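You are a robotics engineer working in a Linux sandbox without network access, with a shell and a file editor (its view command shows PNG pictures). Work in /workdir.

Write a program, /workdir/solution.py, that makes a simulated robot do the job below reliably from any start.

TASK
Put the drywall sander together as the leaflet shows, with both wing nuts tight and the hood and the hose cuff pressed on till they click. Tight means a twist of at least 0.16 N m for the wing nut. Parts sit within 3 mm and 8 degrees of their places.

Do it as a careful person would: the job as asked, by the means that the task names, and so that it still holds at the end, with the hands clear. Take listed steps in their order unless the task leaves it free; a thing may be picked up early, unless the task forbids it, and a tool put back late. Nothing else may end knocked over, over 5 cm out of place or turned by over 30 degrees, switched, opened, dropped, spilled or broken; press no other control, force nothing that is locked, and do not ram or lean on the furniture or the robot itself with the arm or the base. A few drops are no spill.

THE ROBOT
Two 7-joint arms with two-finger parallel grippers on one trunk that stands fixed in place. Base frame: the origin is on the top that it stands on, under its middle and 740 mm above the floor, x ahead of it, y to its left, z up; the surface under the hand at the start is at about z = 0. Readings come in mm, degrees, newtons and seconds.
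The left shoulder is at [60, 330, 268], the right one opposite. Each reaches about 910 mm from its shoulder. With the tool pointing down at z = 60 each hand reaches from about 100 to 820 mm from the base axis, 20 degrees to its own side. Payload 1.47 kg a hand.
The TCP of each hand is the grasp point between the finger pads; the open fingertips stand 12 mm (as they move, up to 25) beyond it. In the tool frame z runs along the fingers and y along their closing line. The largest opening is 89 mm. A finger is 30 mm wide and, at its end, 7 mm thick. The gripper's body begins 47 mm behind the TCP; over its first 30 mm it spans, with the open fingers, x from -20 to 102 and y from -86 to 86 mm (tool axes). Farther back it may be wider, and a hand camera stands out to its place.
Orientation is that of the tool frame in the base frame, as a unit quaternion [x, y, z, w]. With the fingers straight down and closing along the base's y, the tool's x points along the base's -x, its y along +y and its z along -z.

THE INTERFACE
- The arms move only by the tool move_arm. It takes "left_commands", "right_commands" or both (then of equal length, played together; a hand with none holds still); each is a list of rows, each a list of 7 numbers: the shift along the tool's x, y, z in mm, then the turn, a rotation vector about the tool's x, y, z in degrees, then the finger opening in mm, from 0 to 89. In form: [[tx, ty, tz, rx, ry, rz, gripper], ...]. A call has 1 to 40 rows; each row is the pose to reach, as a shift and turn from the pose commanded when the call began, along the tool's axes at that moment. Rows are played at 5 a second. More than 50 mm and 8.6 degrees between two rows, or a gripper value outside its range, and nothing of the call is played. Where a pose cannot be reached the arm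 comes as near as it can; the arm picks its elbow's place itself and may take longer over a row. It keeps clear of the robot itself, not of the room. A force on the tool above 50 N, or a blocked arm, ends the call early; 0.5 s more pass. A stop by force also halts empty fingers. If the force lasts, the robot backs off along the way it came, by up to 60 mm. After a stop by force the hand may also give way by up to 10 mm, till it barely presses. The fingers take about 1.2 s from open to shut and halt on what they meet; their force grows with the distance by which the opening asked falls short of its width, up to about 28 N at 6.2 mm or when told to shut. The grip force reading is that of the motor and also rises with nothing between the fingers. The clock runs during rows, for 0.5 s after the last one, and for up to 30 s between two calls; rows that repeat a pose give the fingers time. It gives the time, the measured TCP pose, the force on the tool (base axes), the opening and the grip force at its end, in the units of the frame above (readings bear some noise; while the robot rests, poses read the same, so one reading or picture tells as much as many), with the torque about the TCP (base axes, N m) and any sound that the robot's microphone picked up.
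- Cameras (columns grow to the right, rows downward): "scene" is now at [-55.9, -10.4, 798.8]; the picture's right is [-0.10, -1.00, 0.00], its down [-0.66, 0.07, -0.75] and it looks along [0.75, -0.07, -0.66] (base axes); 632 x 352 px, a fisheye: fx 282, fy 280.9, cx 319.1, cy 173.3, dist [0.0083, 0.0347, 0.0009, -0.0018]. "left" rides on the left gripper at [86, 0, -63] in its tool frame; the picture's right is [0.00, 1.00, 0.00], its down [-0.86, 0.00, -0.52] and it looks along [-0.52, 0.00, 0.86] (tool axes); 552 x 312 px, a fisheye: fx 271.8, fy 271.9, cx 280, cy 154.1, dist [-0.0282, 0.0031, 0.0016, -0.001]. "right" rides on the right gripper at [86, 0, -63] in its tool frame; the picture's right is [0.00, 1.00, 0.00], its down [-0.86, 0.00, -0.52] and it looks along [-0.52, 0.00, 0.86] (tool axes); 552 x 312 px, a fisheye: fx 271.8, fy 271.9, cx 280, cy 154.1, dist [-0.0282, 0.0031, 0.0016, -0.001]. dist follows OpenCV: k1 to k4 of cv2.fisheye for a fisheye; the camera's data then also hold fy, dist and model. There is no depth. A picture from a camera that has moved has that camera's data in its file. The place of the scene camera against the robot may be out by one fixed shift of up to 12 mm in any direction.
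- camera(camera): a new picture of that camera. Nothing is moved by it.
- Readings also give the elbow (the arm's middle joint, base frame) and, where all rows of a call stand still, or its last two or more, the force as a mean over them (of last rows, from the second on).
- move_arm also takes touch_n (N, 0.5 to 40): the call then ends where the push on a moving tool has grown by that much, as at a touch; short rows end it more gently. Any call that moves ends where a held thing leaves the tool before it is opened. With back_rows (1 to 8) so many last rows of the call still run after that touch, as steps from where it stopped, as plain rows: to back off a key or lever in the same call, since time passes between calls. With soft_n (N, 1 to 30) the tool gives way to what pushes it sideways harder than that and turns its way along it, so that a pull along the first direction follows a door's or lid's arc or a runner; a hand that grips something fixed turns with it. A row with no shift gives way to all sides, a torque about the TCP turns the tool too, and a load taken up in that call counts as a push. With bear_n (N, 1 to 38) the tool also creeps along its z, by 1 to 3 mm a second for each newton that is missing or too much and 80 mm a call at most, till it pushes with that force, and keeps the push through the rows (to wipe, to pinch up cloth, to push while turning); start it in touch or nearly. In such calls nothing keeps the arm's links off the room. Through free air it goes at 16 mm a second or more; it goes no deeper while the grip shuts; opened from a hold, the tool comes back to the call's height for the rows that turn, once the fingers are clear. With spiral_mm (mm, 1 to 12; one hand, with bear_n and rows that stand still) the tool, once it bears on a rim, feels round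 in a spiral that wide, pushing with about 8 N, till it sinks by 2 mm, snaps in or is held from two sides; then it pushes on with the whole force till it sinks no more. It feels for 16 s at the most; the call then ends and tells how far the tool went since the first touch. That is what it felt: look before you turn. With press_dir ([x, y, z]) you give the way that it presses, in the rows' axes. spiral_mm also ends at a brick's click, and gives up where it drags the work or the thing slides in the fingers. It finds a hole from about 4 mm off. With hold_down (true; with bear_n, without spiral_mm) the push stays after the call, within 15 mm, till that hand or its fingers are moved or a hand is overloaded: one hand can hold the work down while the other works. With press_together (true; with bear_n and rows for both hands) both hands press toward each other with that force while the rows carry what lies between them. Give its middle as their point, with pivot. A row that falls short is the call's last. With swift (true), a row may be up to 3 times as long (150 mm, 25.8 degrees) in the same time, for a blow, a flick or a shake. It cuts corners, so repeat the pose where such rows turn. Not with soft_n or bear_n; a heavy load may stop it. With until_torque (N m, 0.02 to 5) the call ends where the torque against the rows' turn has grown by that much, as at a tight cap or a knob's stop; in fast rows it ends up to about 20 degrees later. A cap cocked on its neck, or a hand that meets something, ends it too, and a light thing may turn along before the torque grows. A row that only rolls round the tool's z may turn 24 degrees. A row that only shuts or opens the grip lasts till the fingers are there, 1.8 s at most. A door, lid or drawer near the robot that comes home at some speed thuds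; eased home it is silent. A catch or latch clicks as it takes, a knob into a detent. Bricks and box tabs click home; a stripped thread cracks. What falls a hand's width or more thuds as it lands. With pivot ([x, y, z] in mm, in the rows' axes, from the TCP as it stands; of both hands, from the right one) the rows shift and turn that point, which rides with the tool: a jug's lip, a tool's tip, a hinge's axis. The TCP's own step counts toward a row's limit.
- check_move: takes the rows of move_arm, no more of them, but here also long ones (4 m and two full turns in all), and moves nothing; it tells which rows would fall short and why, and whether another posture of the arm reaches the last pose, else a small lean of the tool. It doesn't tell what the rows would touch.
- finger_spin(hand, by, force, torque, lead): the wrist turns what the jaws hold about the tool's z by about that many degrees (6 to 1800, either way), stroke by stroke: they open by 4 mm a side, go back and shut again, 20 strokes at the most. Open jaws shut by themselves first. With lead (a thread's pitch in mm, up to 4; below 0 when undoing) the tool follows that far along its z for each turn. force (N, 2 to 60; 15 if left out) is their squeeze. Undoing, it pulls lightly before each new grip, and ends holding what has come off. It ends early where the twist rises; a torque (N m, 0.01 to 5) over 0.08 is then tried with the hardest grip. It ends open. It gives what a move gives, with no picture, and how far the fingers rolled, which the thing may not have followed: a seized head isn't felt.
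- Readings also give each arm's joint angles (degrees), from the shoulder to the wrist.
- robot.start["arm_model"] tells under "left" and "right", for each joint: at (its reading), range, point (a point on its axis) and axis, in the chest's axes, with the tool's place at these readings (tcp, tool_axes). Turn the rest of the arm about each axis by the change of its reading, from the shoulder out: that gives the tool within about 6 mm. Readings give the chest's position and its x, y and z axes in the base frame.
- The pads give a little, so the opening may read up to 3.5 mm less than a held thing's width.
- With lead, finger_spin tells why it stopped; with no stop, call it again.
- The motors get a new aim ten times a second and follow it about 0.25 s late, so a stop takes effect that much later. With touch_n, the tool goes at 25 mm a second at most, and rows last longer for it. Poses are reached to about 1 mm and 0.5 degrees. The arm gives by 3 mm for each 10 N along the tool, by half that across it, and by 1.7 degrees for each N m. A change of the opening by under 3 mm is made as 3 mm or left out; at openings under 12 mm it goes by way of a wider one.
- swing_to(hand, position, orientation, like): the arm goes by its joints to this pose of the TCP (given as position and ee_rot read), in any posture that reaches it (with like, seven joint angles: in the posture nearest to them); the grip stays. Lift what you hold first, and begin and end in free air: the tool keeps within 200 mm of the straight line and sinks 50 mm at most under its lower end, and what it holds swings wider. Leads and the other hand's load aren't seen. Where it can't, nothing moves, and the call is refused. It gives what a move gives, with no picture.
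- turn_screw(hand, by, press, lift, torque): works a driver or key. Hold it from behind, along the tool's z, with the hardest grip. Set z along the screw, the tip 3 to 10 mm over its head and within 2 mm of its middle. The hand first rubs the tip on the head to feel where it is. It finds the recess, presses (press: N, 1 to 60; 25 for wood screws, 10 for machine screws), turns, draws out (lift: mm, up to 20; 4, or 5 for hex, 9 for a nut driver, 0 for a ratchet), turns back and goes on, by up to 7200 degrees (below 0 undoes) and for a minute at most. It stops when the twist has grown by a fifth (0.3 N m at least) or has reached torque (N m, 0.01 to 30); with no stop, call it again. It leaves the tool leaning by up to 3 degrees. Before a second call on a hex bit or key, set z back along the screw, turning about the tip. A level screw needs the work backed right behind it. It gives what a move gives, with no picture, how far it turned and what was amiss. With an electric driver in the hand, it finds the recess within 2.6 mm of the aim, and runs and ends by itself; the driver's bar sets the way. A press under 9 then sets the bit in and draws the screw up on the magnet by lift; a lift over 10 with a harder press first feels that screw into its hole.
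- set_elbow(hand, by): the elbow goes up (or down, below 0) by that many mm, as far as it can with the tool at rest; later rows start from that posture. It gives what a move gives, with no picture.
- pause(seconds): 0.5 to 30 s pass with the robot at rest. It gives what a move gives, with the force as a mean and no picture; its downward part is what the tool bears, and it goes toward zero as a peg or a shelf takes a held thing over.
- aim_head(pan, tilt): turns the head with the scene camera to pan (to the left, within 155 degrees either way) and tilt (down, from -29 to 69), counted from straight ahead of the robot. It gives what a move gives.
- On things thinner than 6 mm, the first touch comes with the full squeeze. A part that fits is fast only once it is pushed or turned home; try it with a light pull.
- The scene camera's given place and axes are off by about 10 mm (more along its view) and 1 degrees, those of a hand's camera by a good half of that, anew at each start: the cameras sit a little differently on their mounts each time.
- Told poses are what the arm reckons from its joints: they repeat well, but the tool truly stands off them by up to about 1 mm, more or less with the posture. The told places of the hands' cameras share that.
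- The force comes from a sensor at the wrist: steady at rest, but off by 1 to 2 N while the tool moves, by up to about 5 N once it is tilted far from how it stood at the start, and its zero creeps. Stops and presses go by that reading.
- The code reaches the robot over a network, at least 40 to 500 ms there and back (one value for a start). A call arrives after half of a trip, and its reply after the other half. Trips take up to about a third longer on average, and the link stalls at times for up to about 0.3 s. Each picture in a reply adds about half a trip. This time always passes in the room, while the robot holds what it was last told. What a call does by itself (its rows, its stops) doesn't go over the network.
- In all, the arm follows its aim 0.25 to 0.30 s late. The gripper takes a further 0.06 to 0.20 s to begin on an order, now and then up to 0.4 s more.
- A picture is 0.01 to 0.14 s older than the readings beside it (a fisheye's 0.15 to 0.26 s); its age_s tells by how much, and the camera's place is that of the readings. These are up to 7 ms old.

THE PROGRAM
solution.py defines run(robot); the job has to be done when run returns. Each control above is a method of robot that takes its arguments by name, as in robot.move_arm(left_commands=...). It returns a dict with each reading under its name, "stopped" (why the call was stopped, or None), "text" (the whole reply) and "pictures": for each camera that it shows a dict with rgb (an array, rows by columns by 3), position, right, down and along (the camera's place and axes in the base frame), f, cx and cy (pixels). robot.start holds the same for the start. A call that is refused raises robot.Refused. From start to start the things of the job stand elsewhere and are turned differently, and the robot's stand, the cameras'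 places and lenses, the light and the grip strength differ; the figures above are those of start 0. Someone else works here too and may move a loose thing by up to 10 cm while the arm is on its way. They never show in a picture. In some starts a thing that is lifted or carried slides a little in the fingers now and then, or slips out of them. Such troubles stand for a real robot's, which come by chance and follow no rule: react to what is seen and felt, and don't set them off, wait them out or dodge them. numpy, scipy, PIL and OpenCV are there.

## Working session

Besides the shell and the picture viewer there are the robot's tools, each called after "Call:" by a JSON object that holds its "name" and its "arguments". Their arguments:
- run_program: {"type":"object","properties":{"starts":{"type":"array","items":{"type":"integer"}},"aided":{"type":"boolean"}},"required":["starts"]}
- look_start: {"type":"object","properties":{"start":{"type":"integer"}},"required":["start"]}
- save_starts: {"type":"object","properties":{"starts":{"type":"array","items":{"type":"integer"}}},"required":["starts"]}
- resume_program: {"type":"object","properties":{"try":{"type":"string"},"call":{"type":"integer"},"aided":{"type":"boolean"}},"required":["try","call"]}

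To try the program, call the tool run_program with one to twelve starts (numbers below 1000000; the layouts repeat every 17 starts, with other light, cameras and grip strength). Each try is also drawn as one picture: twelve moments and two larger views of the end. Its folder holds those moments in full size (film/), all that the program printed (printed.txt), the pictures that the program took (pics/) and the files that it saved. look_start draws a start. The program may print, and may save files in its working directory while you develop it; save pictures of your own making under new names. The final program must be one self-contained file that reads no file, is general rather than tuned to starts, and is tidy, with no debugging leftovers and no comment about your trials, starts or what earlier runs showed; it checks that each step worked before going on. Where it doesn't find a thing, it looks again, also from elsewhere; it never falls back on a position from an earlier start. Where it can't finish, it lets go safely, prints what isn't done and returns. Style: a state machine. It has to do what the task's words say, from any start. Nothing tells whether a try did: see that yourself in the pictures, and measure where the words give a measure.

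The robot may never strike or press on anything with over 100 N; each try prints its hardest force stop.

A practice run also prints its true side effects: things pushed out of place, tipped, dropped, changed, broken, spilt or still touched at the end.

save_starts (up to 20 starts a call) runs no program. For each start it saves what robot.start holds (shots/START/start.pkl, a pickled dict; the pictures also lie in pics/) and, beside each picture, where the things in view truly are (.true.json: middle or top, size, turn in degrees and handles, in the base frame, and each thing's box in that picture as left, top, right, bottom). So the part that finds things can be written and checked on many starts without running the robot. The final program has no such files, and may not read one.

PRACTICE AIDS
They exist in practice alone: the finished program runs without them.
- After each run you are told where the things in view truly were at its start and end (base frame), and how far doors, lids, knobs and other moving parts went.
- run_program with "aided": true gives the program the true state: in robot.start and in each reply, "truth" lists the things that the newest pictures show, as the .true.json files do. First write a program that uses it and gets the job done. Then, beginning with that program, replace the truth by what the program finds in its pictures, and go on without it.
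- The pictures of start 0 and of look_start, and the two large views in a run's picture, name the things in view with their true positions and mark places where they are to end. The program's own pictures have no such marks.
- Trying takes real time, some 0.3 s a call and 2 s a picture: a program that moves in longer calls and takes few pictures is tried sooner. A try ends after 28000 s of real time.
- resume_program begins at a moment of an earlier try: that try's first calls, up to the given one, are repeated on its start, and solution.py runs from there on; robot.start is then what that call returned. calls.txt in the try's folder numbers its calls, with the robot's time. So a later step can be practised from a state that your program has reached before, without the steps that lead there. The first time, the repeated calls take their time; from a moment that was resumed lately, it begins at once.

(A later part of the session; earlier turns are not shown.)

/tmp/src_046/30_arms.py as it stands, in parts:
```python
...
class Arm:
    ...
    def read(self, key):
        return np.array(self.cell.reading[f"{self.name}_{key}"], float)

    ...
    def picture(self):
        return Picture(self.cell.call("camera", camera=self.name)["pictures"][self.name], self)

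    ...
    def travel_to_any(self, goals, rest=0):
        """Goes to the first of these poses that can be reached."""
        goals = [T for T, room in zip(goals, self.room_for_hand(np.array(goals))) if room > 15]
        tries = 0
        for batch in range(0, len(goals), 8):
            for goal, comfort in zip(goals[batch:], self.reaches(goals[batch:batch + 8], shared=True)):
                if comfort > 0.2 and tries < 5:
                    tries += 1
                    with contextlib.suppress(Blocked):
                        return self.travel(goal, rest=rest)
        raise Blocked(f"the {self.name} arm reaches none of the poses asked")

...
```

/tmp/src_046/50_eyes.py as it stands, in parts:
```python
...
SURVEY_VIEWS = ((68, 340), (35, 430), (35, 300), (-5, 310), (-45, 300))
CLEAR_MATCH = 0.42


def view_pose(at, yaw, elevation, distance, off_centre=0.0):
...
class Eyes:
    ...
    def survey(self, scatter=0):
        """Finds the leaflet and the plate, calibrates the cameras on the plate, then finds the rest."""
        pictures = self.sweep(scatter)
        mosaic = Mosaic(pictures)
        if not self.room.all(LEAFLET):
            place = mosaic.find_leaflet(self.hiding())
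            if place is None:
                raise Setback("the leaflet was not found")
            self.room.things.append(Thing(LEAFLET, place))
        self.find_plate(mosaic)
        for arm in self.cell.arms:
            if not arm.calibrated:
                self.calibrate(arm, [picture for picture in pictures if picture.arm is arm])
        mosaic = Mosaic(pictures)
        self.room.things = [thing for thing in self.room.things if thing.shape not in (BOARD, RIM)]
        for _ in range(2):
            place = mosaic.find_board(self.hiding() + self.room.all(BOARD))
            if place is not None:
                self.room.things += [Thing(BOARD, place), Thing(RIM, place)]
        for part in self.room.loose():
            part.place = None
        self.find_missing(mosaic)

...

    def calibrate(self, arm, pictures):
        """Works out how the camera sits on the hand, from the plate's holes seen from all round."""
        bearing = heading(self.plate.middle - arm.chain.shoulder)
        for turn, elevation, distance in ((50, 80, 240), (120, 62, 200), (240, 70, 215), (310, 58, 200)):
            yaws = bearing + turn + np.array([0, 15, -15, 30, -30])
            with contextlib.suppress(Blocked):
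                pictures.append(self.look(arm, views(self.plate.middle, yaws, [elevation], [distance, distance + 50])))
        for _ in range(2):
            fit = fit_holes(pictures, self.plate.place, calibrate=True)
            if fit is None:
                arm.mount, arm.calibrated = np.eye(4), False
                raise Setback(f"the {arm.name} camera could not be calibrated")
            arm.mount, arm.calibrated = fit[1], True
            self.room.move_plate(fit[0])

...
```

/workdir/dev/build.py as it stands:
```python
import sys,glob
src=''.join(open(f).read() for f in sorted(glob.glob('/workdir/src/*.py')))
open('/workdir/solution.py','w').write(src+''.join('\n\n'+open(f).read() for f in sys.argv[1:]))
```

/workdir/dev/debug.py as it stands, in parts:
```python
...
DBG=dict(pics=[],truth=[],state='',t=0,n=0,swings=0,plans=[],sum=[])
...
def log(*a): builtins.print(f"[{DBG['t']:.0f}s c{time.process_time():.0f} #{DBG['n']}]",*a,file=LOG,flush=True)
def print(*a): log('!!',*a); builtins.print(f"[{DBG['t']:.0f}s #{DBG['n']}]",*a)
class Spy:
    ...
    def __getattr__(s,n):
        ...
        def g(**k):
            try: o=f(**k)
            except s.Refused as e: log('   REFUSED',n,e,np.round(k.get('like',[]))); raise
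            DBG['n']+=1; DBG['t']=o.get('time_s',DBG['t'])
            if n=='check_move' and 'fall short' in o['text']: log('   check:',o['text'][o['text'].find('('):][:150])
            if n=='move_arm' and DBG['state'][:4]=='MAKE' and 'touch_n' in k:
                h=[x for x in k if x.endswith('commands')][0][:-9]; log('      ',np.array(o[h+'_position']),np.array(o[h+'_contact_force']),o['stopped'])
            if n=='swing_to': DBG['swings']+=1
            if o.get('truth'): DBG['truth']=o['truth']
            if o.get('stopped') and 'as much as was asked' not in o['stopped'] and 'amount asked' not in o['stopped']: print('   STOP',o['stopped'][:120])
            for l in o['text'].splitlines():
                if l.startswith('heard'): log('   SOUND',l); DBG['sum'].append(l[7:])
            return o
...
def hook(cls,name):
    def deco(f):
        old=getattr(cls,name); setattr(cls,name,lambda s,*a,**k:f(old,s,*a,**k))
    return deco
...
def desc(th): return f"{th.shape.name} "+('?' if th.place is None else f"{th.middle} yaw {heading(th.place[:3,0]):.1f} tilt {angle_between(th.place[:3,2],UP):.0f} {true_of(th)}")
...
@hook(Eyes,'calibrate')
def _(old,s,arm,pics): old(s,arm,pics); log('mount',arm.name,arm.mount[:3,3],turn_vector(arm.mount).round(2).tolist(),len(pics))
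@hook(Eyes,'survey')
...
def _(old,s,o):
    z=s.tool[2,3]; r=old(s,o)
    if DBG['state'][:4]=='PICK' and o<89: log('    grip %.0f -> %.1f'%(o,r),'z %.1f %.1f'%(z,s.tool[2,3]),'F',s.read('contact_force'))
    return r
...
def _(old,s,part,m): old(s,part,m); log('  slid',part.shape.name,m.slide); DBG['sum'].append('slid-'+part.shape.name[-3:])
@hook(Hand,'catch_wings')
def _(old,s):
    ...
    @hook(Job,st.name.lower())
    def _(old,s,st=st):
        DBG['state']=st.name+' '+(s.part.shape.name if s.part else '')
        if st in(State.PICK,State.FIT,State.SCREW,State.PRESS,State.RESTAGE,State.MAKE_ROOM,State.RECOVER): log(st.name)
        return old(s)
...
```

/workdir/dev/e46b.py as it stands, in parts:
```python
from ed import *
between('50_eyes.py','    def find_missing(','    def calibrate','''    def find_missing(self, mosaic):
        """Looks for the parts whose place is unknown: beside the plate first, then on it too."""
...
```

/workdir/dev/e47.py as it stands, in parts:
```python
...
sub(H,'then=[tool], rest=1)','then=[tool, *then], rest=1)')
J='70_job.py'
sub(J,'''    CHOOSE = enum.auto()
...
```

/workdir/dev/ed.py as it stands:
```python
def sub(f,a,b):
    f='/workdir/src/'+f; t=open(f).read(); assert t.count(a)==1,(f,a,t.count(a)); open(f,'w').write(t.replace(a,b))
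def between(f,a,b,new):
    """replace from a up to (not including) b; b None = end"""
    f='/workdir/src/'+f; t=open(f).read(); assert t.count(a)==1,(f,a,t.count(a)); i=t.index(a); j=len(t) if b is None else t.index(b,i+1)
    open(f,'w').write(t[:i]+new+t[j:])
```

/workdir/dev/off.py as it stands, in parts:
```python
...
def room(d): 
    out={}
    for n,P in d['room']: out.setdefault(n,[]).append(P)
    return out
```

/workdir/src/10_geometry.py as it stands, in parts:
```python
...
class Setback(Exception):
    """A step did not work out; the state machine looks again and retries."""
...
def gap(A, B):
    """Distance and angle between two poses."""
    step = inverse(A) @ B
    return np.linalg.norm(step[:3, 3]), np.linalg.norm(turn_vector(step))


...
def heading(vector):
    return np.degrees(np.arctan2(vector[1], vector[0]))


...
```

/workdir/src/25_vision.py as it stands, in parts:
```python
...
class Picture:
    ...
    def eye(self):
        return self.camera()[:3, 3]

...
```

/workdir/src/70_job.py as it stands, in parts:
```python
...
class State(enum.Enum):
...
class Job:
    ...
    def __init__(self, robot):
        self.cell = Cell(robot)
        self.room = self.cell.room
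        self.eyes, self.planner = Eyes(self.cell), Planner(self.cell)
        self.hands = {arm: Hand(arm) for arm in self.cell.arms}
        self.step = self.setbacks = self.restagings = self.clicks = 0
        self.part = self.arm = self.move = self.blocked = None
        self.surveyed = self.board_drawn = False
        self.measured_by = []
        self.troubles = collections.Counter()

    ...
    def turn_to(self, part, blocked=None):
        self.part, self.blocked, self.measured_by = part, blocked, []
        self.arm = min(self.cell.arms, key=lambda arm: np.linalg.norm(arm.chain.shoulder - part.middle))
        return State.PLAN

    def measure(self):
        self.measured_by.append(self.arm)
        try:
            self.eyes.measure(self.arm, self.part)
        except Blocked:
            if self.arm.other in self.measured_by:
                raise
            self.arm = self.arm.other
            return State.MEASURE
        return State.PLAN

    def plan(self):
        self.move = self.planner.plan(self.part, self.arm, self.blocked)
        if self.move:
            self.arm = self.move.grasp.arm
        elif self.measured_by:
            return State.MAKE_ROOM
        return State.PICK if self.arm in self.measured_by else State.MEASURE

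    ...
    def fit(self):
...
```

```bash
cd /workdir/dev; cat > e48.py <<'E'
from ed import *
sub('70_job.py','''        self.measured_by = []
        self.troubles''','''        self.measured_by = {}
        self.troubles''')
sub('70_job.py','= part, blocked, []','= part, blocked, {}')
between('70_job.py','    def measure(self):','    def plan(self):','''    def measure(self):
        """Measures the part with the chosen arm's camera; where that gets no view, the other arm's will do."""
        self.measured_by[self.arm] = False
        with contextlib.suppress(Blocked):
            self.eyes.measure(self.arm, self.part)
            self.measured_by[self.arm] = True
        if any(self.measured_by.values()) and self.part.place is not None:
            return State.PLAN
        if self.arm.other in self.measured_by:
            raise Setback(f"no arm gets a view of the {self.part.shape.name}")
        self.arm = self.arm.other
        return State.MEASURE

''')
sub('70_job.py','''        self.measured_by = []
        return State.CHOOSE if''','''        self.measured_by = {}
        return State.CHOOSE if''')
sub('30_arms.py','tries < 5','tries < 10')
sub('50_eyes.py','''CLEAR_MATCH = 0.42
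''','''CLEAR_MATCH = 0.42
MOST_MOUNT_ERROR = (25.0, 2.8)
''')
sub('50_eyes.py','if picture.arm is arm])','if picture.arm is arm], scatter)')
sub('50_eyes.py','def calibrate(self, arm, pictures):','def calibrate(self, arm, pictures, scatter):')
sub('50_eyes.py','bearing = heading(self.plate.middle - arm.chain.shoulder)','bearing = heading(self.plate.middle - arm.chain.shoulder) + self.cell.dice.uniform(-scatter, scatter)')
sub('50_eyes.py','''            if fit is None:
                arm.mount''','''            if fit is None or np.any(np.greater(gap(np.eye(4), fit[1]), MOST_MOUNT_ERROR)):
                arm.mount''')
E
python3 e48.py; cd ..; python3 - <<'E'
t=open('dev/debug.py').read()
t=t.replace("def _(old,s,arm,pics): old(s,arm,pics); log('mount'","def _(old,s,arm,pics,sc): old(s,arm,pics,sc); log('mount'")
t=t.replace("@hook(Hand,'catch_wings')","""@hook(Hand,'slide_plate')
def _(old,s,m):
    log('  sliding plate',desc(s.room.plate),'to',m.places[0][:3,3],heading(m.places[0][:3,0]),m.grasp.arm.name); DBG['sum'].append('slid-plate')
    try: old(s,m)
    finally: log('  slid plate',desc(s.room.plate))
@hook(Hand,'catch_wings')""")
t=t.replace("DBG['state'][:4]=='MAKE' and","DBG['state'][:4] in('MAKE','PLAC') and").replace("DBG['state'][:4]=='PICK' and","DBG['state'][:4] in('PICK','PLAC') and")
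t=t.replace("""    def _(old,s,st=st):
""","""    def _(old,s,st=st):
        if time.process_time()>1500 and st is not State.FINISH: print('CPU LIMIT'); return State.FINISH
""")
open('dev/debug.py','w').write(t)
E
python3 dev/build.py; cd dev; OMP_NUM_THREADS=1 timeout 300 python3 tr.py s 0 13; cat mock.py | head -70
```

```text
0 comfort 1.00 bar:r bar:r [r w32/48 l18 t90 7s] [r w38/54 l0 t26 2s] nut:r [l w38/45 l0 t26 2s] nut:l grid:l hood:l ring:r [r w40/56 l28 t18 3s] cuff:r
13 comfort 0.00 move right [ 26. -13.] -10 -> 0.81 (4s) bar:r bar:r [l w38/54 l0 t26 2s] nut:l nut:FAIL(7s) [l w8/24 l6 t0 2s] grid:l hood:l ring:r [l w40/56 l19 t18 3s] cuff:l
import pickle,json,numpy as np,sys,copy
from scipy.spatial.transform import Rotation
def truth(i):
    out={}
    for c in('scene','left','right'):
        for t in json.load(open(f'/workdir/shots/{i}/pics/000_{c}.true.json'))['things']:
            if 'yaw' in t: out[(t['name'],tuple(t['centre']))]=t
    return list(out.values())
class Mock:
    class Refused(Exception): pass
    def __init__(s,S,i):
        s.S=S; s.start=pickle.load(open(f'/workdir/shots/{i}/start.pkl','rb')); s.start['truth']=truth(i); s.start["text"]=""; s.r=dict(s.start); s.rows=0
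        s.ch={h:S.Chain(s.start['arm_model'][h],S.shift(0,0,268)) for h in('left','right')}
        for h in s.ch: s.set(h,np.array(s.start[h+'_joint angles']))
    def set(s,h,q):
        T=s.ch[h].forward(q[None])[0][0]; s.r=dict(s.r,stopped=None)
        s.r[h+'_joint angles']=list(q); s.r[h+'_position']=list(T[:3,3]); s.r[h+'_ee_rot']=list(Rotation.from_matrix(T[:3,:3]).as_quat())
    def move_arm(s,**k):
        S=s.S
        for h in s.ch:
            rows=k.get(h+'_commands')
            if rows:
                assert len(rows)<=40
                q=np.array(s.r[h+'_joint angles']); T=s.ch[h].forward(q[None])[0][0]
                path=[T@S.shift(*r[:3])@S.spin(*r[3:6]) for r in rows]
                for A,B in zip([T]+path,path):
                    d,a=S.gap(A,B); assert d<=50 and a<=24,(d,a)
                Q=s.ch[h].follow(q[None],path); s.rows+=len(rows)+3
                assert not np.isnan(Q).any()
                s.set(h,Q[-1,0]); s.r[h+'_grip_width']=rows[-1][6]
        return s.r
    def swing_to(s,hand,position,orientation,like): s.set(hand,np.array(like)); return s.r
    def check_move(s,**k): return {'text':'every row is in reach'}
    def camera(s,camera): return dict(s.r,pictures={camera:{}})
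if __name__=='__main__':
    sys.path.insert(0,'/workdir'); import solution as S,os
    os.chdir('/tmp')
    for i in map(int,sys.argv[1:]):
        m=Mock(S,i); print('==',i); S.run(m); print(m.rows/5,'s')
```

```bash
cd /workdir; sed -i 's/if any(self.measured_by.values()) and self.part.place is not None:/if any(self.measured_by.values()):/' src/70_job.py; python3 dev/build.py dev/debug.py; python3 -m py_compile solution.py && rm -rf /tmp/src_047 && cp -r src /tmp/src_047
```

```text
(no output)
```

Call:
{"name": "run_program", "arguments": {"starts": [7,8,13,15,24,25,30,32,18,19,20,27], "aided": true}}

```text
start 7: the program ran to its end; ended at 1633 s after 895 calls; force stops 0; side effects: none; picture: runs/047_start7/film.png
truly, at the start (base frame, mm): sander plate middle [222.0, -103.0, 17.0], turned -89.0 degrees; clamp bar middle [226.0, -338.0, 11.0], turned -104.0 degrees; dust grid middle [200.0, 225.0, 17.0], turned -90.0 degrees; clamp bar middle [298.0, -399.0, 11.0], turned -83.0 degrees; suction ring middle [317.0, -472.0, 15.0], turned -83.0 degrees; wing nut middle [130.0, -469.0, 9.0], turned -174.0 degrees; sander hood middle [305.0, 225.0, 46.0], turned -90.0 degrees; wing nut middle [194.0, -422.0, 14.0], turned -140.0 degrees; hose cuff middle [212.0, -485.0, 36.0], turned -83.0 degrees; sander leaflet middle [515.0, -96.0, 133.0], turned -89.0 degrees
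truly, at the end (base frame, mm): sander plate middle [223.0, -106.0, 17.0], turned -88.0 degrees; clamp bar middle [219.0, 13.0, 19.0], turned 92.0 degrees; clamp bar middle [228.0, -226.0, 19.0], turned -88.0 degrees; suction ring middle [221.0, -47.0, 51.0], turned -24.0 degrees; wing nut middle [227.0, -227.0, 34.0], turned 102.0 degrees; sander hood middle [223.0, -106.0, 54.0], turned 92.0 degrees; hose cuff middle [221.0, -46.0, 92.0], turned 75.0 degrees; orange crew t-shirt middle [92.0, 643.0, 44.0], its own corners (two of the hem, then the upper outer ends) [[-2.0, 635.0, 3.0], [102.0, 662.0, 2.0], [11.0, 514.0, 12.0], [23.0, 702.0, 1.0]], the middle of its top edge [202.0, 611.0, 4.0], 12% lying open; sander parts board middle [289.0, -400.0, 6.0], turned -83.0 degrees
[821s #441]    STOP stopped in row 1 (right hand): the held thing left the tool; the commanded pose is now the measured one
[823s #443] pick: the wing nut lies askew in the fingers
[930s #504] pick: the wing nut has been moved
[961s #525]    STOP stopped in row 3 (left hand): the held thing left the tool; the commanded pose is now the measured one
[961s #525] pick: the wing nut slipped out of the fingers
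[1627s #893] the sander is assembled
[1633s #895] cpu 142 swings 33 bar:5 bar:6 nut:1 T0.30/6.0 slid-rim nut:1 T0.31/6.0 grid:1 hood:1 snap ring:1 cuff:1 snap

start 8: the program ran to its end; ended at 699 s after 506 calls; force stops 0; side effects: none; picture: runs/047_start8/film.png
truly, at the start (base frame, mm): sander plate middle [233.0, 83.0, 17.0], turned -166.0 degrees; clamp bar middle [298.0, -176.0, 11.0], turned -84.0 degrees; dust grid middle [206.0, 340.0, 17.0], turned -88.0 degrees; clamp bar middle [306.0, -245.0, 11.0], turned -84.0 degrees; suction ring middle [358.0, -296.0, 15.0], turned -163.0 degrees; wing nut middle [203.0, -213.0, 14.0], turned -67.0 degrees; sander hood middle [322.0, 373.0, 32.0], turned 85.0 degrees; wing nut middle [187.0, -282.0, 14.0], turned -72.0 degrees; hose cuff middle [266.0, -314.0, 26.0], turned 101.0 degrees; sander leaflet middle [515.0, 48.0, 133.0], turned -91.0 degrees; sander parts board middle [261.0, -250.0, 6.0], turned -84.0 degrees; sander hood board middle [266.0, 342.0, 6.0], turned -88.0 degrees; finishing trowel middle [770.0, -300.0, 174.0], turned -90.0 degrees
truly, at the end (base frame, mm): sander plate middle [232.0, 123.0, 17.0], turned 174.0 degrees; clamp bar middle [352.0, 112.0, 19.0], turned -6.0 degrees; dust grid middle [206.0, 340.0, 17.0], turned -88.0 degrees; clamp bar middle [300.0, -25.0, 5.0], turned -100.0 degrees; suction ring middle [358.0, -296.0, 15.0], turned -163.0 degrees; wing nut middle [205.0, -212.0, 13.0], turned 23.0 degrees; sander hood middle [322.0, 373.0, 32.0], turned 85.0 degrees; wing nut middle [189.0, -282.0, 13.0], turned 18.0 degrees; hose cuff middle [307.0, -303.0, 26.0], turned 18.0 degrees; orange crew t-shirt middle [92.0, 793.0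, 44.0], its own corners (two of the hem, then the upper outer ends) [[-2.0, 785.0, 3.0], [103.0, 812.0, 2.0], [12.0, 664.0, 12.0], [23.0, 852.0, 1.0]], the middle of its top edge [202.0, 761.0, 4.0], 12% lying open
[252s #170] pick: the fingers did not close rightly on the clamp bar
[306s #214] fit: no clear way for the clamp bar
[352s #248] fit: no clear way for the clamp bar
[457s #320] fit: no clear way for the clamp bar
[495s #347] fit: no clear way for the clamp bar
[533s #374] fit: no clear way for the clamp bar
[640s #466] fit: no clear way for the clamp bar
[682s #497] fit: no clear way for the clamp bar
[682s #497] not done: clamp bar, wing nut, wing nut, dust grid, hood, suction ring, hose cuff
[699s #506] cpu 81 swings 36 slid-plate bar:1

start 13: the program ran to its end; ended at 1405 s after 820 calls; force stops 0; side effects: none; picture: runs/047_start13/film.png
truly, at the start (base frame, mm): sander plate middle [278.0, 184.0, 17.0], turned 123.0 degrees; clamp bar middle [310.0, -60.0, 11.0], turned -87.0 degrees; dust grid middle [210.0, 478.0, 17.0], turned -87.0 degrees; clamp bar middle [314.0, -130.0, 11.0], turned -87.0 degrees; suction ring middle [292.0, -206.0, 15.0], turned -122.0 degrees; wing nut middle [108.0, -136.0, 8.0], turned 35.0 degrees; sander hood middle [315.0, 484.0, 46.0], turned -87.0 degrees; wing nut middle [171.0, -205.0, 13.0], turned 17.0 degrees; hose cuff middle [214.0, -216.0, 26.0], turned -164.0 degrees; sander leaflet middle [528.0, 140.0, 133.0], turned -91.0 degrees; sander hood board middle [270.0, 481.0, 6.0], turned -87.0 degrees; sander parts board middle [269.0, -133.0, 6.0], turned -87.0 degrees
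truly, at the end (base frame, mm): sander plate middle [305.0, 183.0, 17.0], turned 113.0 degrees; clamp bar middle [258.0, 293.0, 19.0], turned -67.0 degrees; clamp bar middle [352.0, 72.0, 19.0], turned -67.0 degrees; suction ring middle [329.0, 128.0, 51.0], turned -115.0 degrees; wing nut middle [353.0, 72.0, 34.0], turned 162.0 degrees; sander hood middle [305.0, 183.0, 54.0], turned -66.0 degrees; wing nut middle [257.0, 293.0, 34.0], turned -80.0 degrees; hose cuff middle [329.0, 128.0, 92.0], turned 53.0 degrees; orange crew t-shirt middle [92.0, 893.0, 44.0], its own corners (two of the hem, then the upper outer ends) [[-2.0, 885.0, 3.0], [102.0, 912.0, 2.0], [11.0, 764.0, 12.0], [23.0, 952.0, 1.0]], the middle of its top edge [202.0, 861.0, 4.0], 12% lying open; sander hood board middle [270.0, 481.0, 6.0], turned -87.0 degrees
[650s #368] pick: the wing nut has been moved
[684s #399] pick: no clear way for the right arm
[1195s #689]    STOP stopped in row 1 (left hand): the held thing left the tool; the commanded pose is now the measured one
[1195s #689] fit: the left arm did not arrive: stopped in row 1 (left hand): the held thing left the tool; the commanded pose is now the measured one
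[1244s #724]    STOP stopped in row 1 (right hand): the held thing left the tool; the commanded pose is now the measured one
[1244s #724] fit: the right arm did not arrive: stopped in row 1 (right hand): the held thing left the tool; the commanded pose is now the measured one
[1400s #818] the sander is assembled
[1405s #820] cpu 110 swings 31 slid-plate bar:2 bar:2 nut:1 T0.32/6.0 nut:2 T0.35/6.0 grid:1 hood:1 snap ring:1 cuff:1 snap

start 15: the program ran to its end; ended at 1517 s after 869 calls; force stops 0; side effects: none; picture: runs/047_start15/film.png
truly, at the start (base frame, mm): sander plate middle [245.0, 148.0, 17.0], turned -30.0 degrees; clamp bar middle [371.0, -117.0, 11.0], turned -104.0 degrees; dust grid middle [260.0, 477.0, 17.0], turned -94.0 degrees; clamp bar middle [341.0, -181.0, 11.0], turned -99.0 degrees; suction ring middle [339.0, -257.0, 15.0], turned -99.0 degrees; wing nut middle [234.0, -129.0, 14.0], turned -165.0 degrees; sander hood middle [395.0, 452.0, 32.0], turned 84.0 degrees; wing nut middle [153.0, -200.0, 8.0], turned 107.0 degrees; hose cuff middle [235.0, -240.0, 36.0], turned -99.0 degrees; sander hood board middle [320.0, 473.0, 6.0], turned -94.0 degrees; sander parts board middle [296.0, -174.0, 6.0], turned -99.0 degrees; sander leaflet middle [571.0, 163.0, 133.0], turned -90.0 degrees
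truly, at the end (base frame, mm): sander plate middle [272.0, 129.0, 17.0], turned -11.0 degrees; clamp bar middle [391.0, 105.0, 19.0], turned 168.0 degrees; dust grid middle [272.0, 128.0, 25.0], turned 169.0 degrees; clamp bar middle [154.0, 152.0, 19.0], turned -11.0 degrees; suction ring middle [331.0, 117.0, 51.0], turned 43.0 degrees; wing nut middle [390.0, 105.0, 34.0], turned 176.0 degrees; sander hood middle [272.0, 129.0, 54.0], turned -11.0 degrees; wing nut middle [154.0, 153.0, 34.0], turned 98.0 degrees; hose cuff middle [331.0, 117.0, 92.0], turned 91.0 degrees; orange crew t-shirt middle [142.0, 893.0, 44.0], its own corners (two of the hem, then the upper outer ends) [[48.0, 885.0, 3.0], [153.0, 912.0, 2.0], [62.0, 764.0, 12.0], [74.0, 952.0, 1.0]], the middle of its top edge [252.0, 861.0, 4.0], 12% lying open; sander hood board middle [320.0, 473.0, 6.0], turned -94.0 degrees
[158s #121] pick: the clamp bar has been moved
[927s #554] make_room: no way to take the wing nut
[1511s #867] the sander is assembled
[1516s #869] cpu 155 swings 34 slid-plate bar:2 bar:1 nut:1 T0.33/6.0 slid-rim slid-plate nut:1 T0.32/6.0 grid:1 hood:1 snap ring:1 cuff:1 snap

start 24: the program ran to its end; ended at 1347 s after 784 calls; force stops 0; side effects: none; picture: runs/047_start24/film.png
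truly, at the start (base frame, mm): sander plate middle [222.0, -103.0, 17.0], turned -89.0 degrees; clamp bar middle [226.0, -338.0, 11.0], turned -104.0 degrees; dust grid middle [200.0, 225.0, 17.0], turned -90.0 degrees; clamp bar middle [298.0, -399.0, 11.0], turned -83.0 degrees; suction ring middle [317.0, -472.0, 15.0], turned -83.0 degrees; wing nut middle [130.0, -469.0, 9.0], turned -174.0 degrees; sander hood middle [305.0, 225.0, 46.0], turned -90.0 degrees; wing nut middle [194.0, -422.0, 14.0], turned -140.0 degrees; hose cuff middle [212.0, -485.0, 36.0], turned -83.0 degrees; sander leaflet middle [515.0, -96.0, 133.0], turned -89.0 degrees; sander hood board middle [260.0, 225.0, 6.0], turned -90.0 degrees
truly, at the end (base frame, mm): sander plate middle [225.0, -105.0, 17.0], turned -89.0 degrees; clamp bar middle [222.0, 16.0, 19.0], turned -89.0 degrees; dust grid middle [224.0, -104.0, 25.0], turned -89.0 degrees; clamp bar middle [227.0, -226.0, 19.0], turned -89.0 degrees; suction ring middle [223.0, -44.0, 51.0], turned -45.0 degrees; wing nut middle [227.0, -225.0, 34.0], turned -78.0 degrees; sander hood middle [225.0, -105.0, 54.0], turned 91.0 degrees; hose cuff middle [224.0, -45.0, 92.0], turned 67.0 degrees; orange crew t-shirt middle [92.0, 643.0, 44.0], its own corners (two of the hem, then the upper outer ends) [[-2.0, 635.0, 3.0], [102.0, 662.0, 2.0], [11.0, 514.0, 12.0], [23.0, 702.0, 1.0]], the middle of its top edge [202.0, 611.0, 4.0], 12% lying open; sander parts board middle [289.0, -401.0, 6.0], turned -83.0 degrees
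[342s #215] restage: the wing nut slipped out of the fingers
[1343s #782] the sander is assembled
[1347s #784] cpu 119 swings 24 bar:4 bar:1 slid-rim nut:3 T0.33/6.0 nut:1 T0.33/6.0 grid:1 hood:3 snap ring:1 cuff:1 snap

start 25: the program ran to its end; ended at 855 s after 523 calls; force stops 0; side effects: none; picture: runs/047_start25/film.png
truly, at the start (base frame, mm): sander plate middle [233.0, 83.0, 17.0], turned -166.0 degrees; clamp bar middle [298.0, -176.0, 11.0], turned -84.0 degrees; dust grid middle [206.0, 340.0, 17.0], turned -88.0 degrees; clamp bar middle [306.0, -245.0, 11.0], turned -84.0 degrees; suction ring middle [358.0, -296.0, 15.0], turned -163.0 degrees; wing nut middle [203.0, -213.0, 14.0], turned -67.0 degrees; sander hood middle [322.0, 373.0, 32.0], turned 85.0 degrees; wing nut middle [187.0, -282.0, 14.0], turned -72.0 degrees; hose cuff middle [266.0, -314.0, 26.0], turned 101.0 degrees; sander leaflet middle [515.0, 48.0, 133.0], turned -91.0 degrees; sander parts board middle [261.0, -250.0, 6.0], turned -84.0 degrees; sander hood board middle [266.0, 342.0, 6.0], turned -88.0 degrees; finishing trowel middle [770.0, -300.0, 174.0], turned -90.0 degrees
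truly, at the end (base frame, mm): sander plate middle [231.0, 122.0, 17.0], turned 174.0 degrees; clamp bar middle [351.0, 110.0, 19.0], turned -6.0 degrees; dust grid middle [206.0, 340.0, 17.0], turned -88.0 degrees; clamp bar middle [225.0, 1.0, 5.0], turned 40.0 degrees; suction ring middle [358.0, -296.0, 15.0], turned -163.0 degrees; wing nut middle [205.0, -212.0, 13.0], turned 23.0 degrees; sander hood middle [322.0, 373.0, 32.0], turned 85.0 degrees; wing nut middle [189.0, -282.0, 13.0], turned 18.0 degrees; hose cuff middle [306.0, -303.0, 26.0], turned 18.0 degrees; orange crew t-shirt middle [92.0, 793.0, 44.0], its own corners (two of the hem, then the upper outer ends) [[-2.0, 785.0, 3.0], [103.0, 812.0, 2.0], [12.0, 664.0, 12.0], [23.0, 852.0, 1.0]], the middle of its top edge [202.0, 761.0, 4.0], 12% lying open
[325s #197] fit: no clear way for the clamp bar
[373s #228] pick: the fingers did not close rightly on the clamp bar
[427s #266] fit: no clear way for the clamp bar
[540s #339] fit: no clear way for the clamp bar
[594s #374] fit: no clear way for the clamp bar
[642s #404] fit: no clear way for the clamp bar
[778s #479] fit: no clear way for the clamp bar
[828s #511] fit: no clear way for the clamp bar
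[828s #511] not done: clamp bar, wing nut, wing nut, dust grid, hood, suction ring, hose cuff
[854s #523] cpu 83 swings 34 slid-plate bar:2

start 30: the program ran to its end; ended at 1846 s after 1051 calls; force stops 0; side effects: none; picture: runs/047_start30/film.png
truly, at the start (base frame, mm): sander plate middle [278.0, 184.0, 17.0], turned 123.0 degrees; clamp bar middle [310.0, -60.0, 11.0], turned -87.0 degrees; dust grid middle [211.0, 478.0, 17.0], turned -87.0 degrees; clamp bar middle [314.0, -130.0, 11.0], turned -87.0 degrees; suction ring middle [292.0, -206.0, 15.0], turned -122.0 degrees; wing nut middle [108.0, -136.0, 8.0], turned 35.0 degrees; sander hood middle [316.0, 484.0, 46.0], turned -87.0 degrees; wing nut middle [171.0, -205.0, 13.0], turned 17.0 degrees; hose cuff middle [214.0, -216.0, 26.0], turned -164.0 degrees; sander leaflet middle [528.0, 140.0, 133.0], turned -91.0 degrees; sander hood board middle [271.0, 481.0, 6.0], turned -87.0 degrees; finishing trowel middle [770.0, -200.0, 174.0], turned -90.0 degrees; sander parts board middle [269.0, -133.0, 6.0], turned -87.0 degrees
truly, at the end (base frame, mm): sander plate middle [290.0, 165.0, 17.0], turned 112.0 degrees; clamp bar middle [245.0, 277.0, 19.0], turned -67.0 degrees; clamp bar middle [336.0, 54.0, 19.0], turned -68.0 degrees; suction ring middle [313.0, 110.0, 51.0], turned 152.0 degrees; wing nut middle [336.0, 54.0, 34.0], turned 162.0 degrees; sander hood middle [290.0, 165.0, 54.0], turned -68.0 degrees; wing nut middle [244.0, 277.0, 34.0], turned 122.0 degrees; hose cuff middle [313.0, 110.0, 92.0], turned -172.0 degrees; orange crew t-shirt middle [92.0, 893.0, 44.0], its own corners (two of the hem, then the upper outer ends) [[-2.0, 885.0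, 3.0], [103.0, 912.0, 2.0], [12.0, 764.0, 12.0], [24.0, 952.0, 1.0]], the middle of its top edge [202.0, 861.0, 4.0], 12% lying open; sander hood board middle [271.0, 481.0, 6.0], turned -87.0 degrees
[67s #50] survey: the left camera could not be calibrated
[140s #104] survey: the left camera could not be calibrated
[990s #544] pick: the wing nut has been moved
[1089s #613]    STOP stopped in row 3 (right hand): the held thing left the tool; the commanded pose is now the measured one
[1089s #613] pick: the wing nut slipped out of the fingers
[1129s #645] pick: the wing nut slipped out of the fingers
[1130s #646]    STOP stopped in row 1 (right hand): the held thing left the tool; the commanded pose is now the measured one
[1579s #899] pick: the hood has been moved
[1744s #994] pick: the hose cuff has been moved
[1842s #1049] the sander is assembled
[1846s #1051] cpu 180 swings 46 slid-plate bar:1 bar:1 nut:1 T0.33/6.0 nut:1 T0.36/6.0 grid:2 hood:2 snap ring:1 cuff:1 snap

start 32: the program ran to its end; ended at 1477 s after 897 calls; force stops 0; side effects: none; picture: runs/047_start32/film.png
truly, at the start (base frame, mm): sander plate middle [245.0, 149.0, 17.0], turned -30.0 degrees; clamp bar middle [371.0, -117.0, 11.0], turned -104.0 degrees; dust grid middle [260.0, 477.0, 17.0], turned -94.0 degrees; clamp bar middle [341.0, -181.0, 11.0], turned -99.0 degrees; suction ring middle [339.0, -257.0, 15.0], turned -99.0 degrees; wing nut middle [234.0, -129.0, 14.0], turned -165.0 degrees; sander hood middle [394.0, 452.0, 32.0], turned 84.0 degrees; wing nut middle [154.0, -200.0, 8.0], turned 107.0 degrees; hose cuff middle [235.0, -240.0, 36.0], turned -99.0 degrees; sander hood board middle [320.0, 473.0, 6.0], turned -94.0 degrees; sander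 leaflet middle [571.0, 163.0, 133.0], turned -90.0 degrees; sander parts board middle [296.0, -174.0, 6.0], turned -99.0 degrees; finishing trowel middle [820.0, -200.0, 174.0], turned -90.0 degrees
truly, at the end (base frame, mm): sander plate middle [259.0, 109.0, 17.0], turned -19.0 degrees; clamp bar middle [146.0, 148.0, 19.0], turned -19.0 degrees; clamp bar middle [374.0, 69.0, 19.0], turned -19.0 degrees; suction ring middle [317.0, 89.0, 51.0], turned -90.0 degrees; sander hood middle [259.0, 109.0, 54.0], turned -19.0 degrees; wing nut middle [373.0, 69.0, 34.0], turned -131.0 degrees; hose cuff middle [316.0, 89.0, 92.0], turned 81.0 degrees; orange crew t-shirt middle [142.0, 893.0, 44.0], its own corners (two of the hem, then the upper outer ends) [[48.0, 885.0, 3.0], [152.0, 912.0, 2.0], [61.0, 764.0, 12.0], [73.0, 952.0, 1.0]], the middle of its top edge [252.0, 861.0, 4.0], 12% lying open; sander hood board middle [320.0, 473.0, 6.0], turned -94.0 degrees
[333s #253] pick: the wing nut has been moved
[457s #328] restage: the wing nut slipped out of the fingers
[770s #483] measure: the wing nut is not where it was seen
[770s #483] choose: no wing nut was found
[851s #536] fit: no clear way for the wing nut
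[931s #588] make_room: no way to take the wing nut
[1473s #894] the sander is assembled
[1477s #896] cpu 167 swings 47 slid-plate bar:1 bar:6 thud nut:2 T0.37/6.0 slid-plate nut:1 T0.31/6.0 grid:1 hood:1 snap ring:2 cuff:1 snap

start 18: the program ran to its end; ended at 2188 s after 1125 calls; force stops 0; side effects: none; picture: runs/047_start18/film.png
truly, at the start (base frame, mm): sander plate middle [276.0, 95.0, 17.0], turned -132.0 degrees; clamp bar middle [351.0, -158.0, 11.0], turned -89.0 degrees; dust grid middle [254.0, 382.0, 17.0], turned -85.0 degrees; clamp bar middle [353.0, -228.0, 11.0], turned -89.0 degrees; suction ring middle [402.0, -292.0, 15.0], turned 82.0 degrees; wing nut middle [147.0, -211.0, 8.0], turned -49.0 degrees; sander hood middle [358.0, 391.0, 46.0], turned -85.0 degrees; wing nut middle [206.0, -276.0, 13.0], turned -85.0 degrees; hose cuff middle [277.0, -320.0, 26.0], turned 20.0 degrees; sander leaflet middle [569.0, 93.0, 133.0], turned -87.0 degrees; sander parts board middle [308.0, -229.0, 6.0], turned -89.0 degrees; sander hood board middle [313.0, 387.0, 6.0], turned -85.0 degrees
truly, at the end (base frame, mm): sander plate middle [274.0, 92.0, 17.0], turned -130.0 degrees; clamp bar middle [197.0, 0.0, 19.0], turned 50.0 degrees; dust grid middle [274.0, 92.0, 25.0], turned -130.0 degrees; clamp bar middle [351.0, 186.0, 19.0], turned 51.0 degrees; suction ring middle [235.0, 46.0, 51.0], turned 117.0 degrees; wing nut middle [197.0, -1.0, 34.0], turned -78.0 degrees; sander hood middle [274.0, 92.0, 54.0], turned -130.0 degrees; wing nut middle [351.0, 185.0, 34.0], turned -101.0 degrees; hose cuff middle [235.0, 46.0, 92.0], turned -70.0 degrees; orange crew t-shirt middle [142.0, 793.0, 44.0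], its own corners (two of the hem, then the upper outer ends) [[48.0, 785.0, 3.0], [153.0, 812.0, 2.0], [62.0, 664.0, 12.0], [73.0, 852.0, 1.0]], the middle of its top edge [252.0, 761.0, 4.0], 12% lying open
[410s #215]    STOP stopped in row 5 (left hand): the held thing left the tool; the commanded pose is now the measured one
[410s #215] restage: the left arm did not arrive: stopped in row 5 (left hand): the held thing left the tool; the commanded pose is now the measured one
[458s #241]    STOP stopped in row 3 (left hand): the held thing left the tool; the commanded pose is now the measured one
[458s #241] pick: the wing nut slipped out of the fingers
[529s #288]    STOP stopped in row 9 (right hand): the held thing left the tool; the commanded pose is now the measured one
[529s #288] restage: the right arm did not arrive: stopped in row 9 (right hand): the held thing left the tool; the commanded pose is now the measured one
[1736s #875] fit: the hood found no way in
[1888s #954] fit: the suction ring sticks on its way in
[1997s #1014] pick: the fingers did not close rightly on the hose cuff
[2182s #1123] the sander is assembled
[2188s #1125] cpu 160 swings 47 bar:3 bar:3 thud nut:2 T0.32/6.0 slid-rim nut:1 T0.29/6.0 grid:3 hood:3 snap ring:1 cuff:1 snap

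start 19: the program ran to its end; ended at 1527 s after 831 calls; force stops 0; side effects: none; picture: runs/047_start19/film.png
truly, at the start (base frame, mm): sander plate middle [271.0, 117.0, 17.0], turned -170.0 degrees; clamp bar middle [361.0, -193.0, 11.0], turned 175.0 degrees; dust grid middle [258.0, 317.0, 17.0], turned -111.0 degrees; clamp bar middle [351.0, -267.0, 11.0], turned -86.0 degrees; suction ring middle [280.0, -207.0, 15.0], turned -134.0 degrees; wing nut middle [177.0, -320.0, 8.0], turned -118.0 degrees; sander hood middle [357.0, 361.0, 46.0], turned -86.0 degrees; wing nut middle [216.0, -283.0, 14.0], turned -162.0 degrees; hose cuff middle [248.0, -357.0, 26.0], turned 18.0 degrees; sander hood board middle [313.0, 358.0, 6.0], turned -86.0 degrees; sander leaflet middle [582.0, 30.0, 133.0], turned -89.0 degrees; sander parts board middle [306.0, -270.0, 6.0], turned -86.0 degrees
truly, at the end (base frame, mm): sander plate middle [272.0, 120.0, 17.0], turned -169.0 degrees; clamp bar middle [389.0, 143.0, 19.0], turned -169.0 degrees; dust grid middle [272.0, 120.0, 25.0], turned -169.0 degrees; clamp bar middle [153.0, 97.0, 19.0], turned 10.0 degrees; wing nut middle [390.0, 143.0, 34.0], turned -20.0 degrees; sander hood middle [272.0, 120.0, 54.0], turned 11.0 degrees; wing nut middle [153.0, 97.0, 34.0], turned 76.0 degrees; hose cuff middle [331.0, 131.0, 92.0], turned -33.0 degrees; orange crew t-shirt middle [142.0, 793.0, 44.0], its own corners (two of the hem, then the upper outer ends) [[48.0, 785.0, 3.0], [152.0, 812.0, 2.0], [61.0, 664.0, 12.0], [73.0, 852.0, 1.0]], the middle of its top edge [252.0, 761.0, 4.0], 12% lying open
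[392s #219] pick: the wing nut lies askew in the fingers
[574s #316]    STOP stopped in row 2 (left hand): the held thing left the tool; the commanded pose is now the measured one
[574s #316] restage: the wing nut slipped out of the fingers
[1522s #829] the sander is assembled
[1527s #831] cpu 138 swings 47 bar:1 bar:7 slid-rim nut:1 T0.31/6.0 nut:2 T0.42/6.0 grid:1 hood:1 snap ring:1 cuff:1 snap

start 20: the program ran to its end; ended at 1323 s after 762 calls; force stops 0; side effects: none; picture: runs/047_start20/film.png
truly, at the start (base frame, mm): sander plate middle [292.0, 183.0, 17.0], turned 69.0 degrees; clamp bar middle [297.0, -78.0, 11.0], turned -87.0 degrees; dust grid middle [200.0, 475.0, 17.0], turned -90.0 degrees; clamp bar middle [301.0, -148.0, 11.0], turned -87.0 degrees; suction ring middle [270.0, -212.0, 15.0], turned -109.0 degrees; wing nut middle [121.0, -211.0, 8.0], turned -145.0 degrees; sander hood middle [316.0, 441.0, 32.0], turned 88.0 degrees; wing nut middle [195.0, -118.0, 14.0], turned -149.0 degrees; hose cuff middle [209.0, -227.0, 36.0], turned -87.0 degrees; sander leaflet middle [515.0, 114.0, 133.0], turned -85.0 degrees; sander hood board middle [260.0, 475.0, 6.0], turned -90.0 degrees; sander parts board middle [256.0, -150.0, 6.0], turned -87.0 degrees; finishing trowel middle [770.0, -200.0, 174.0], turned -90.0 degrees
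truly, at the end (base frame, mm): sander plate middle [292.0, 180.0, 17.0], turned 69.0 degrees; clamp bar middle [247.0, 68.0, 19.0], turned 69.0 degrees; clamp bar middle [336.0, 292.0, 19.0], turned -112.0 degrees; suction ring middle [269.0, 124.0, 51.0], turned 146.0 degrees; wing nut middle [336.0, 292.0, 34.0], turned 58.0 degrees; sander hood middle [292.0, 180.0, 54.0], turned -112.0 degrees; wing nut middle [247.0, 68.0, 34.0], turned 116.0 degrees; hose cuff middle [269.0, 125.0, 92.0], turned -106.0 degrees; orange crew t-shirt middle [92.0, 893.0, 44.0], its own corners (two of the hem, then the upper outer ends) [[-2.0, 885.0, 3.0], [103.0, 912.0, 2.0], [12.0, 764.0, 12.0], [24.0, 952.0, 1.0]], the middle of its top edge [202.0, 861.0, 4.0], 12% lying open; sander hood board middle [260.0, 474.0, 6.0], turned -90.0 degrees
[616s #359] pick: the wing nut lies askew in the fingers
[1319s #760] the sander is assembled
[1323s #762] cpu 133 swings 30 bar:1 bar:4 nut:1 T0.34/6.0 slid-rim nut:1 T0.30/6.0 grid:6 hood:5 snap ring:1 cuff:1 snap

start 27: the program ran to its end; ended at 1203 s after 673 calls; force stops 0; side effects: none; picture: runs/047_start27/film.png
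truly, at the start (base frame, mm): sander plate middle [277.0, 172.0, 17.0], turned -142.0 degrees; clamp bar middle [341.0, -40.0, 11.0], turned 81.0 degrees; dust grid middle [261.0, 511.0, 17.0], turned -87.0 degrees; clamp bar middle [296.0, -133.0, 11.0], turned -123.0 degrees; suction ring middle [328.0, -215.0, 15.0], turned 25.0 degrees; wing nut middle [178.0, -206.0, 9.0], turned 156.0 degrees; sander hood middle [366.0, 516.0, 46.0], turned -87.0 degrees; wing nut middle [166.0, -133.0, 8.0], turned 133.0 degrees; hose cuff middle [260.0, -210.0, 36.0], turned -90.0 degrees; sander leaflet middle [584.0, 133.0, 133.0], turned -90.0 degrees; sander parts board middle [310.0, -135.0, 6.0], turned -90.0 degrees; sander hood board middle [321.0, 514.0, 6.0], turned -87.0 degrees; finishing trowel middle [820.0, -200.0, 174.0], turned -90.0 degrees
truly, at the end (base frame, mm): sander plate middle [278.0, 174.0, 17.0], turned -140.0 degrees; clamp bar middle [186.0, 96.0, 19.0], turned -140.0 degrees; clamp bar middle [370.0, 252.0, 19.0], turned -140.0 degrees; suction ring middle [324.0, 213.0, 51.0], turned -37.0 degrees; wing nut middle [186.0, 96.0, 34.0], turned 89.0 degrees; sander hood middle [278.0, 174.0, 54.0], turned 40.0 degrees; wing nut middle [370.0, 251.0, 34.0], turned -169.0 degrees; hose cuff middle [324.0, 212.0, 92.0], turned -171.0 degrees; orange crew t-shirt middle [142.0, 893.0, 44.0], its own corners (two of the hem, then the upper outer ends) [[48.0, 885.0, 3.0], [153.0, 912.0, 2.0], [62.0, 764.0, 12.0], [74.0, 952.0, 1.0]], the middle of its top edge [252.0, 861.0, 4.0], 12% lying open; sander hood board middle [321.0, 514.0, 6.0], turned -87.0 degrees
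[121s #89] pick: the fingers met something on their way to the clamp bar
[1199s #671] the sander is assembled
[1203s #673] cpu 66 swings 14 bar:7 bar:1 nut:3 T0.30/6.0 nut:2 T0.30/6.0 grid:2 hood:1 snap ring:2 cuff:1 snap
```

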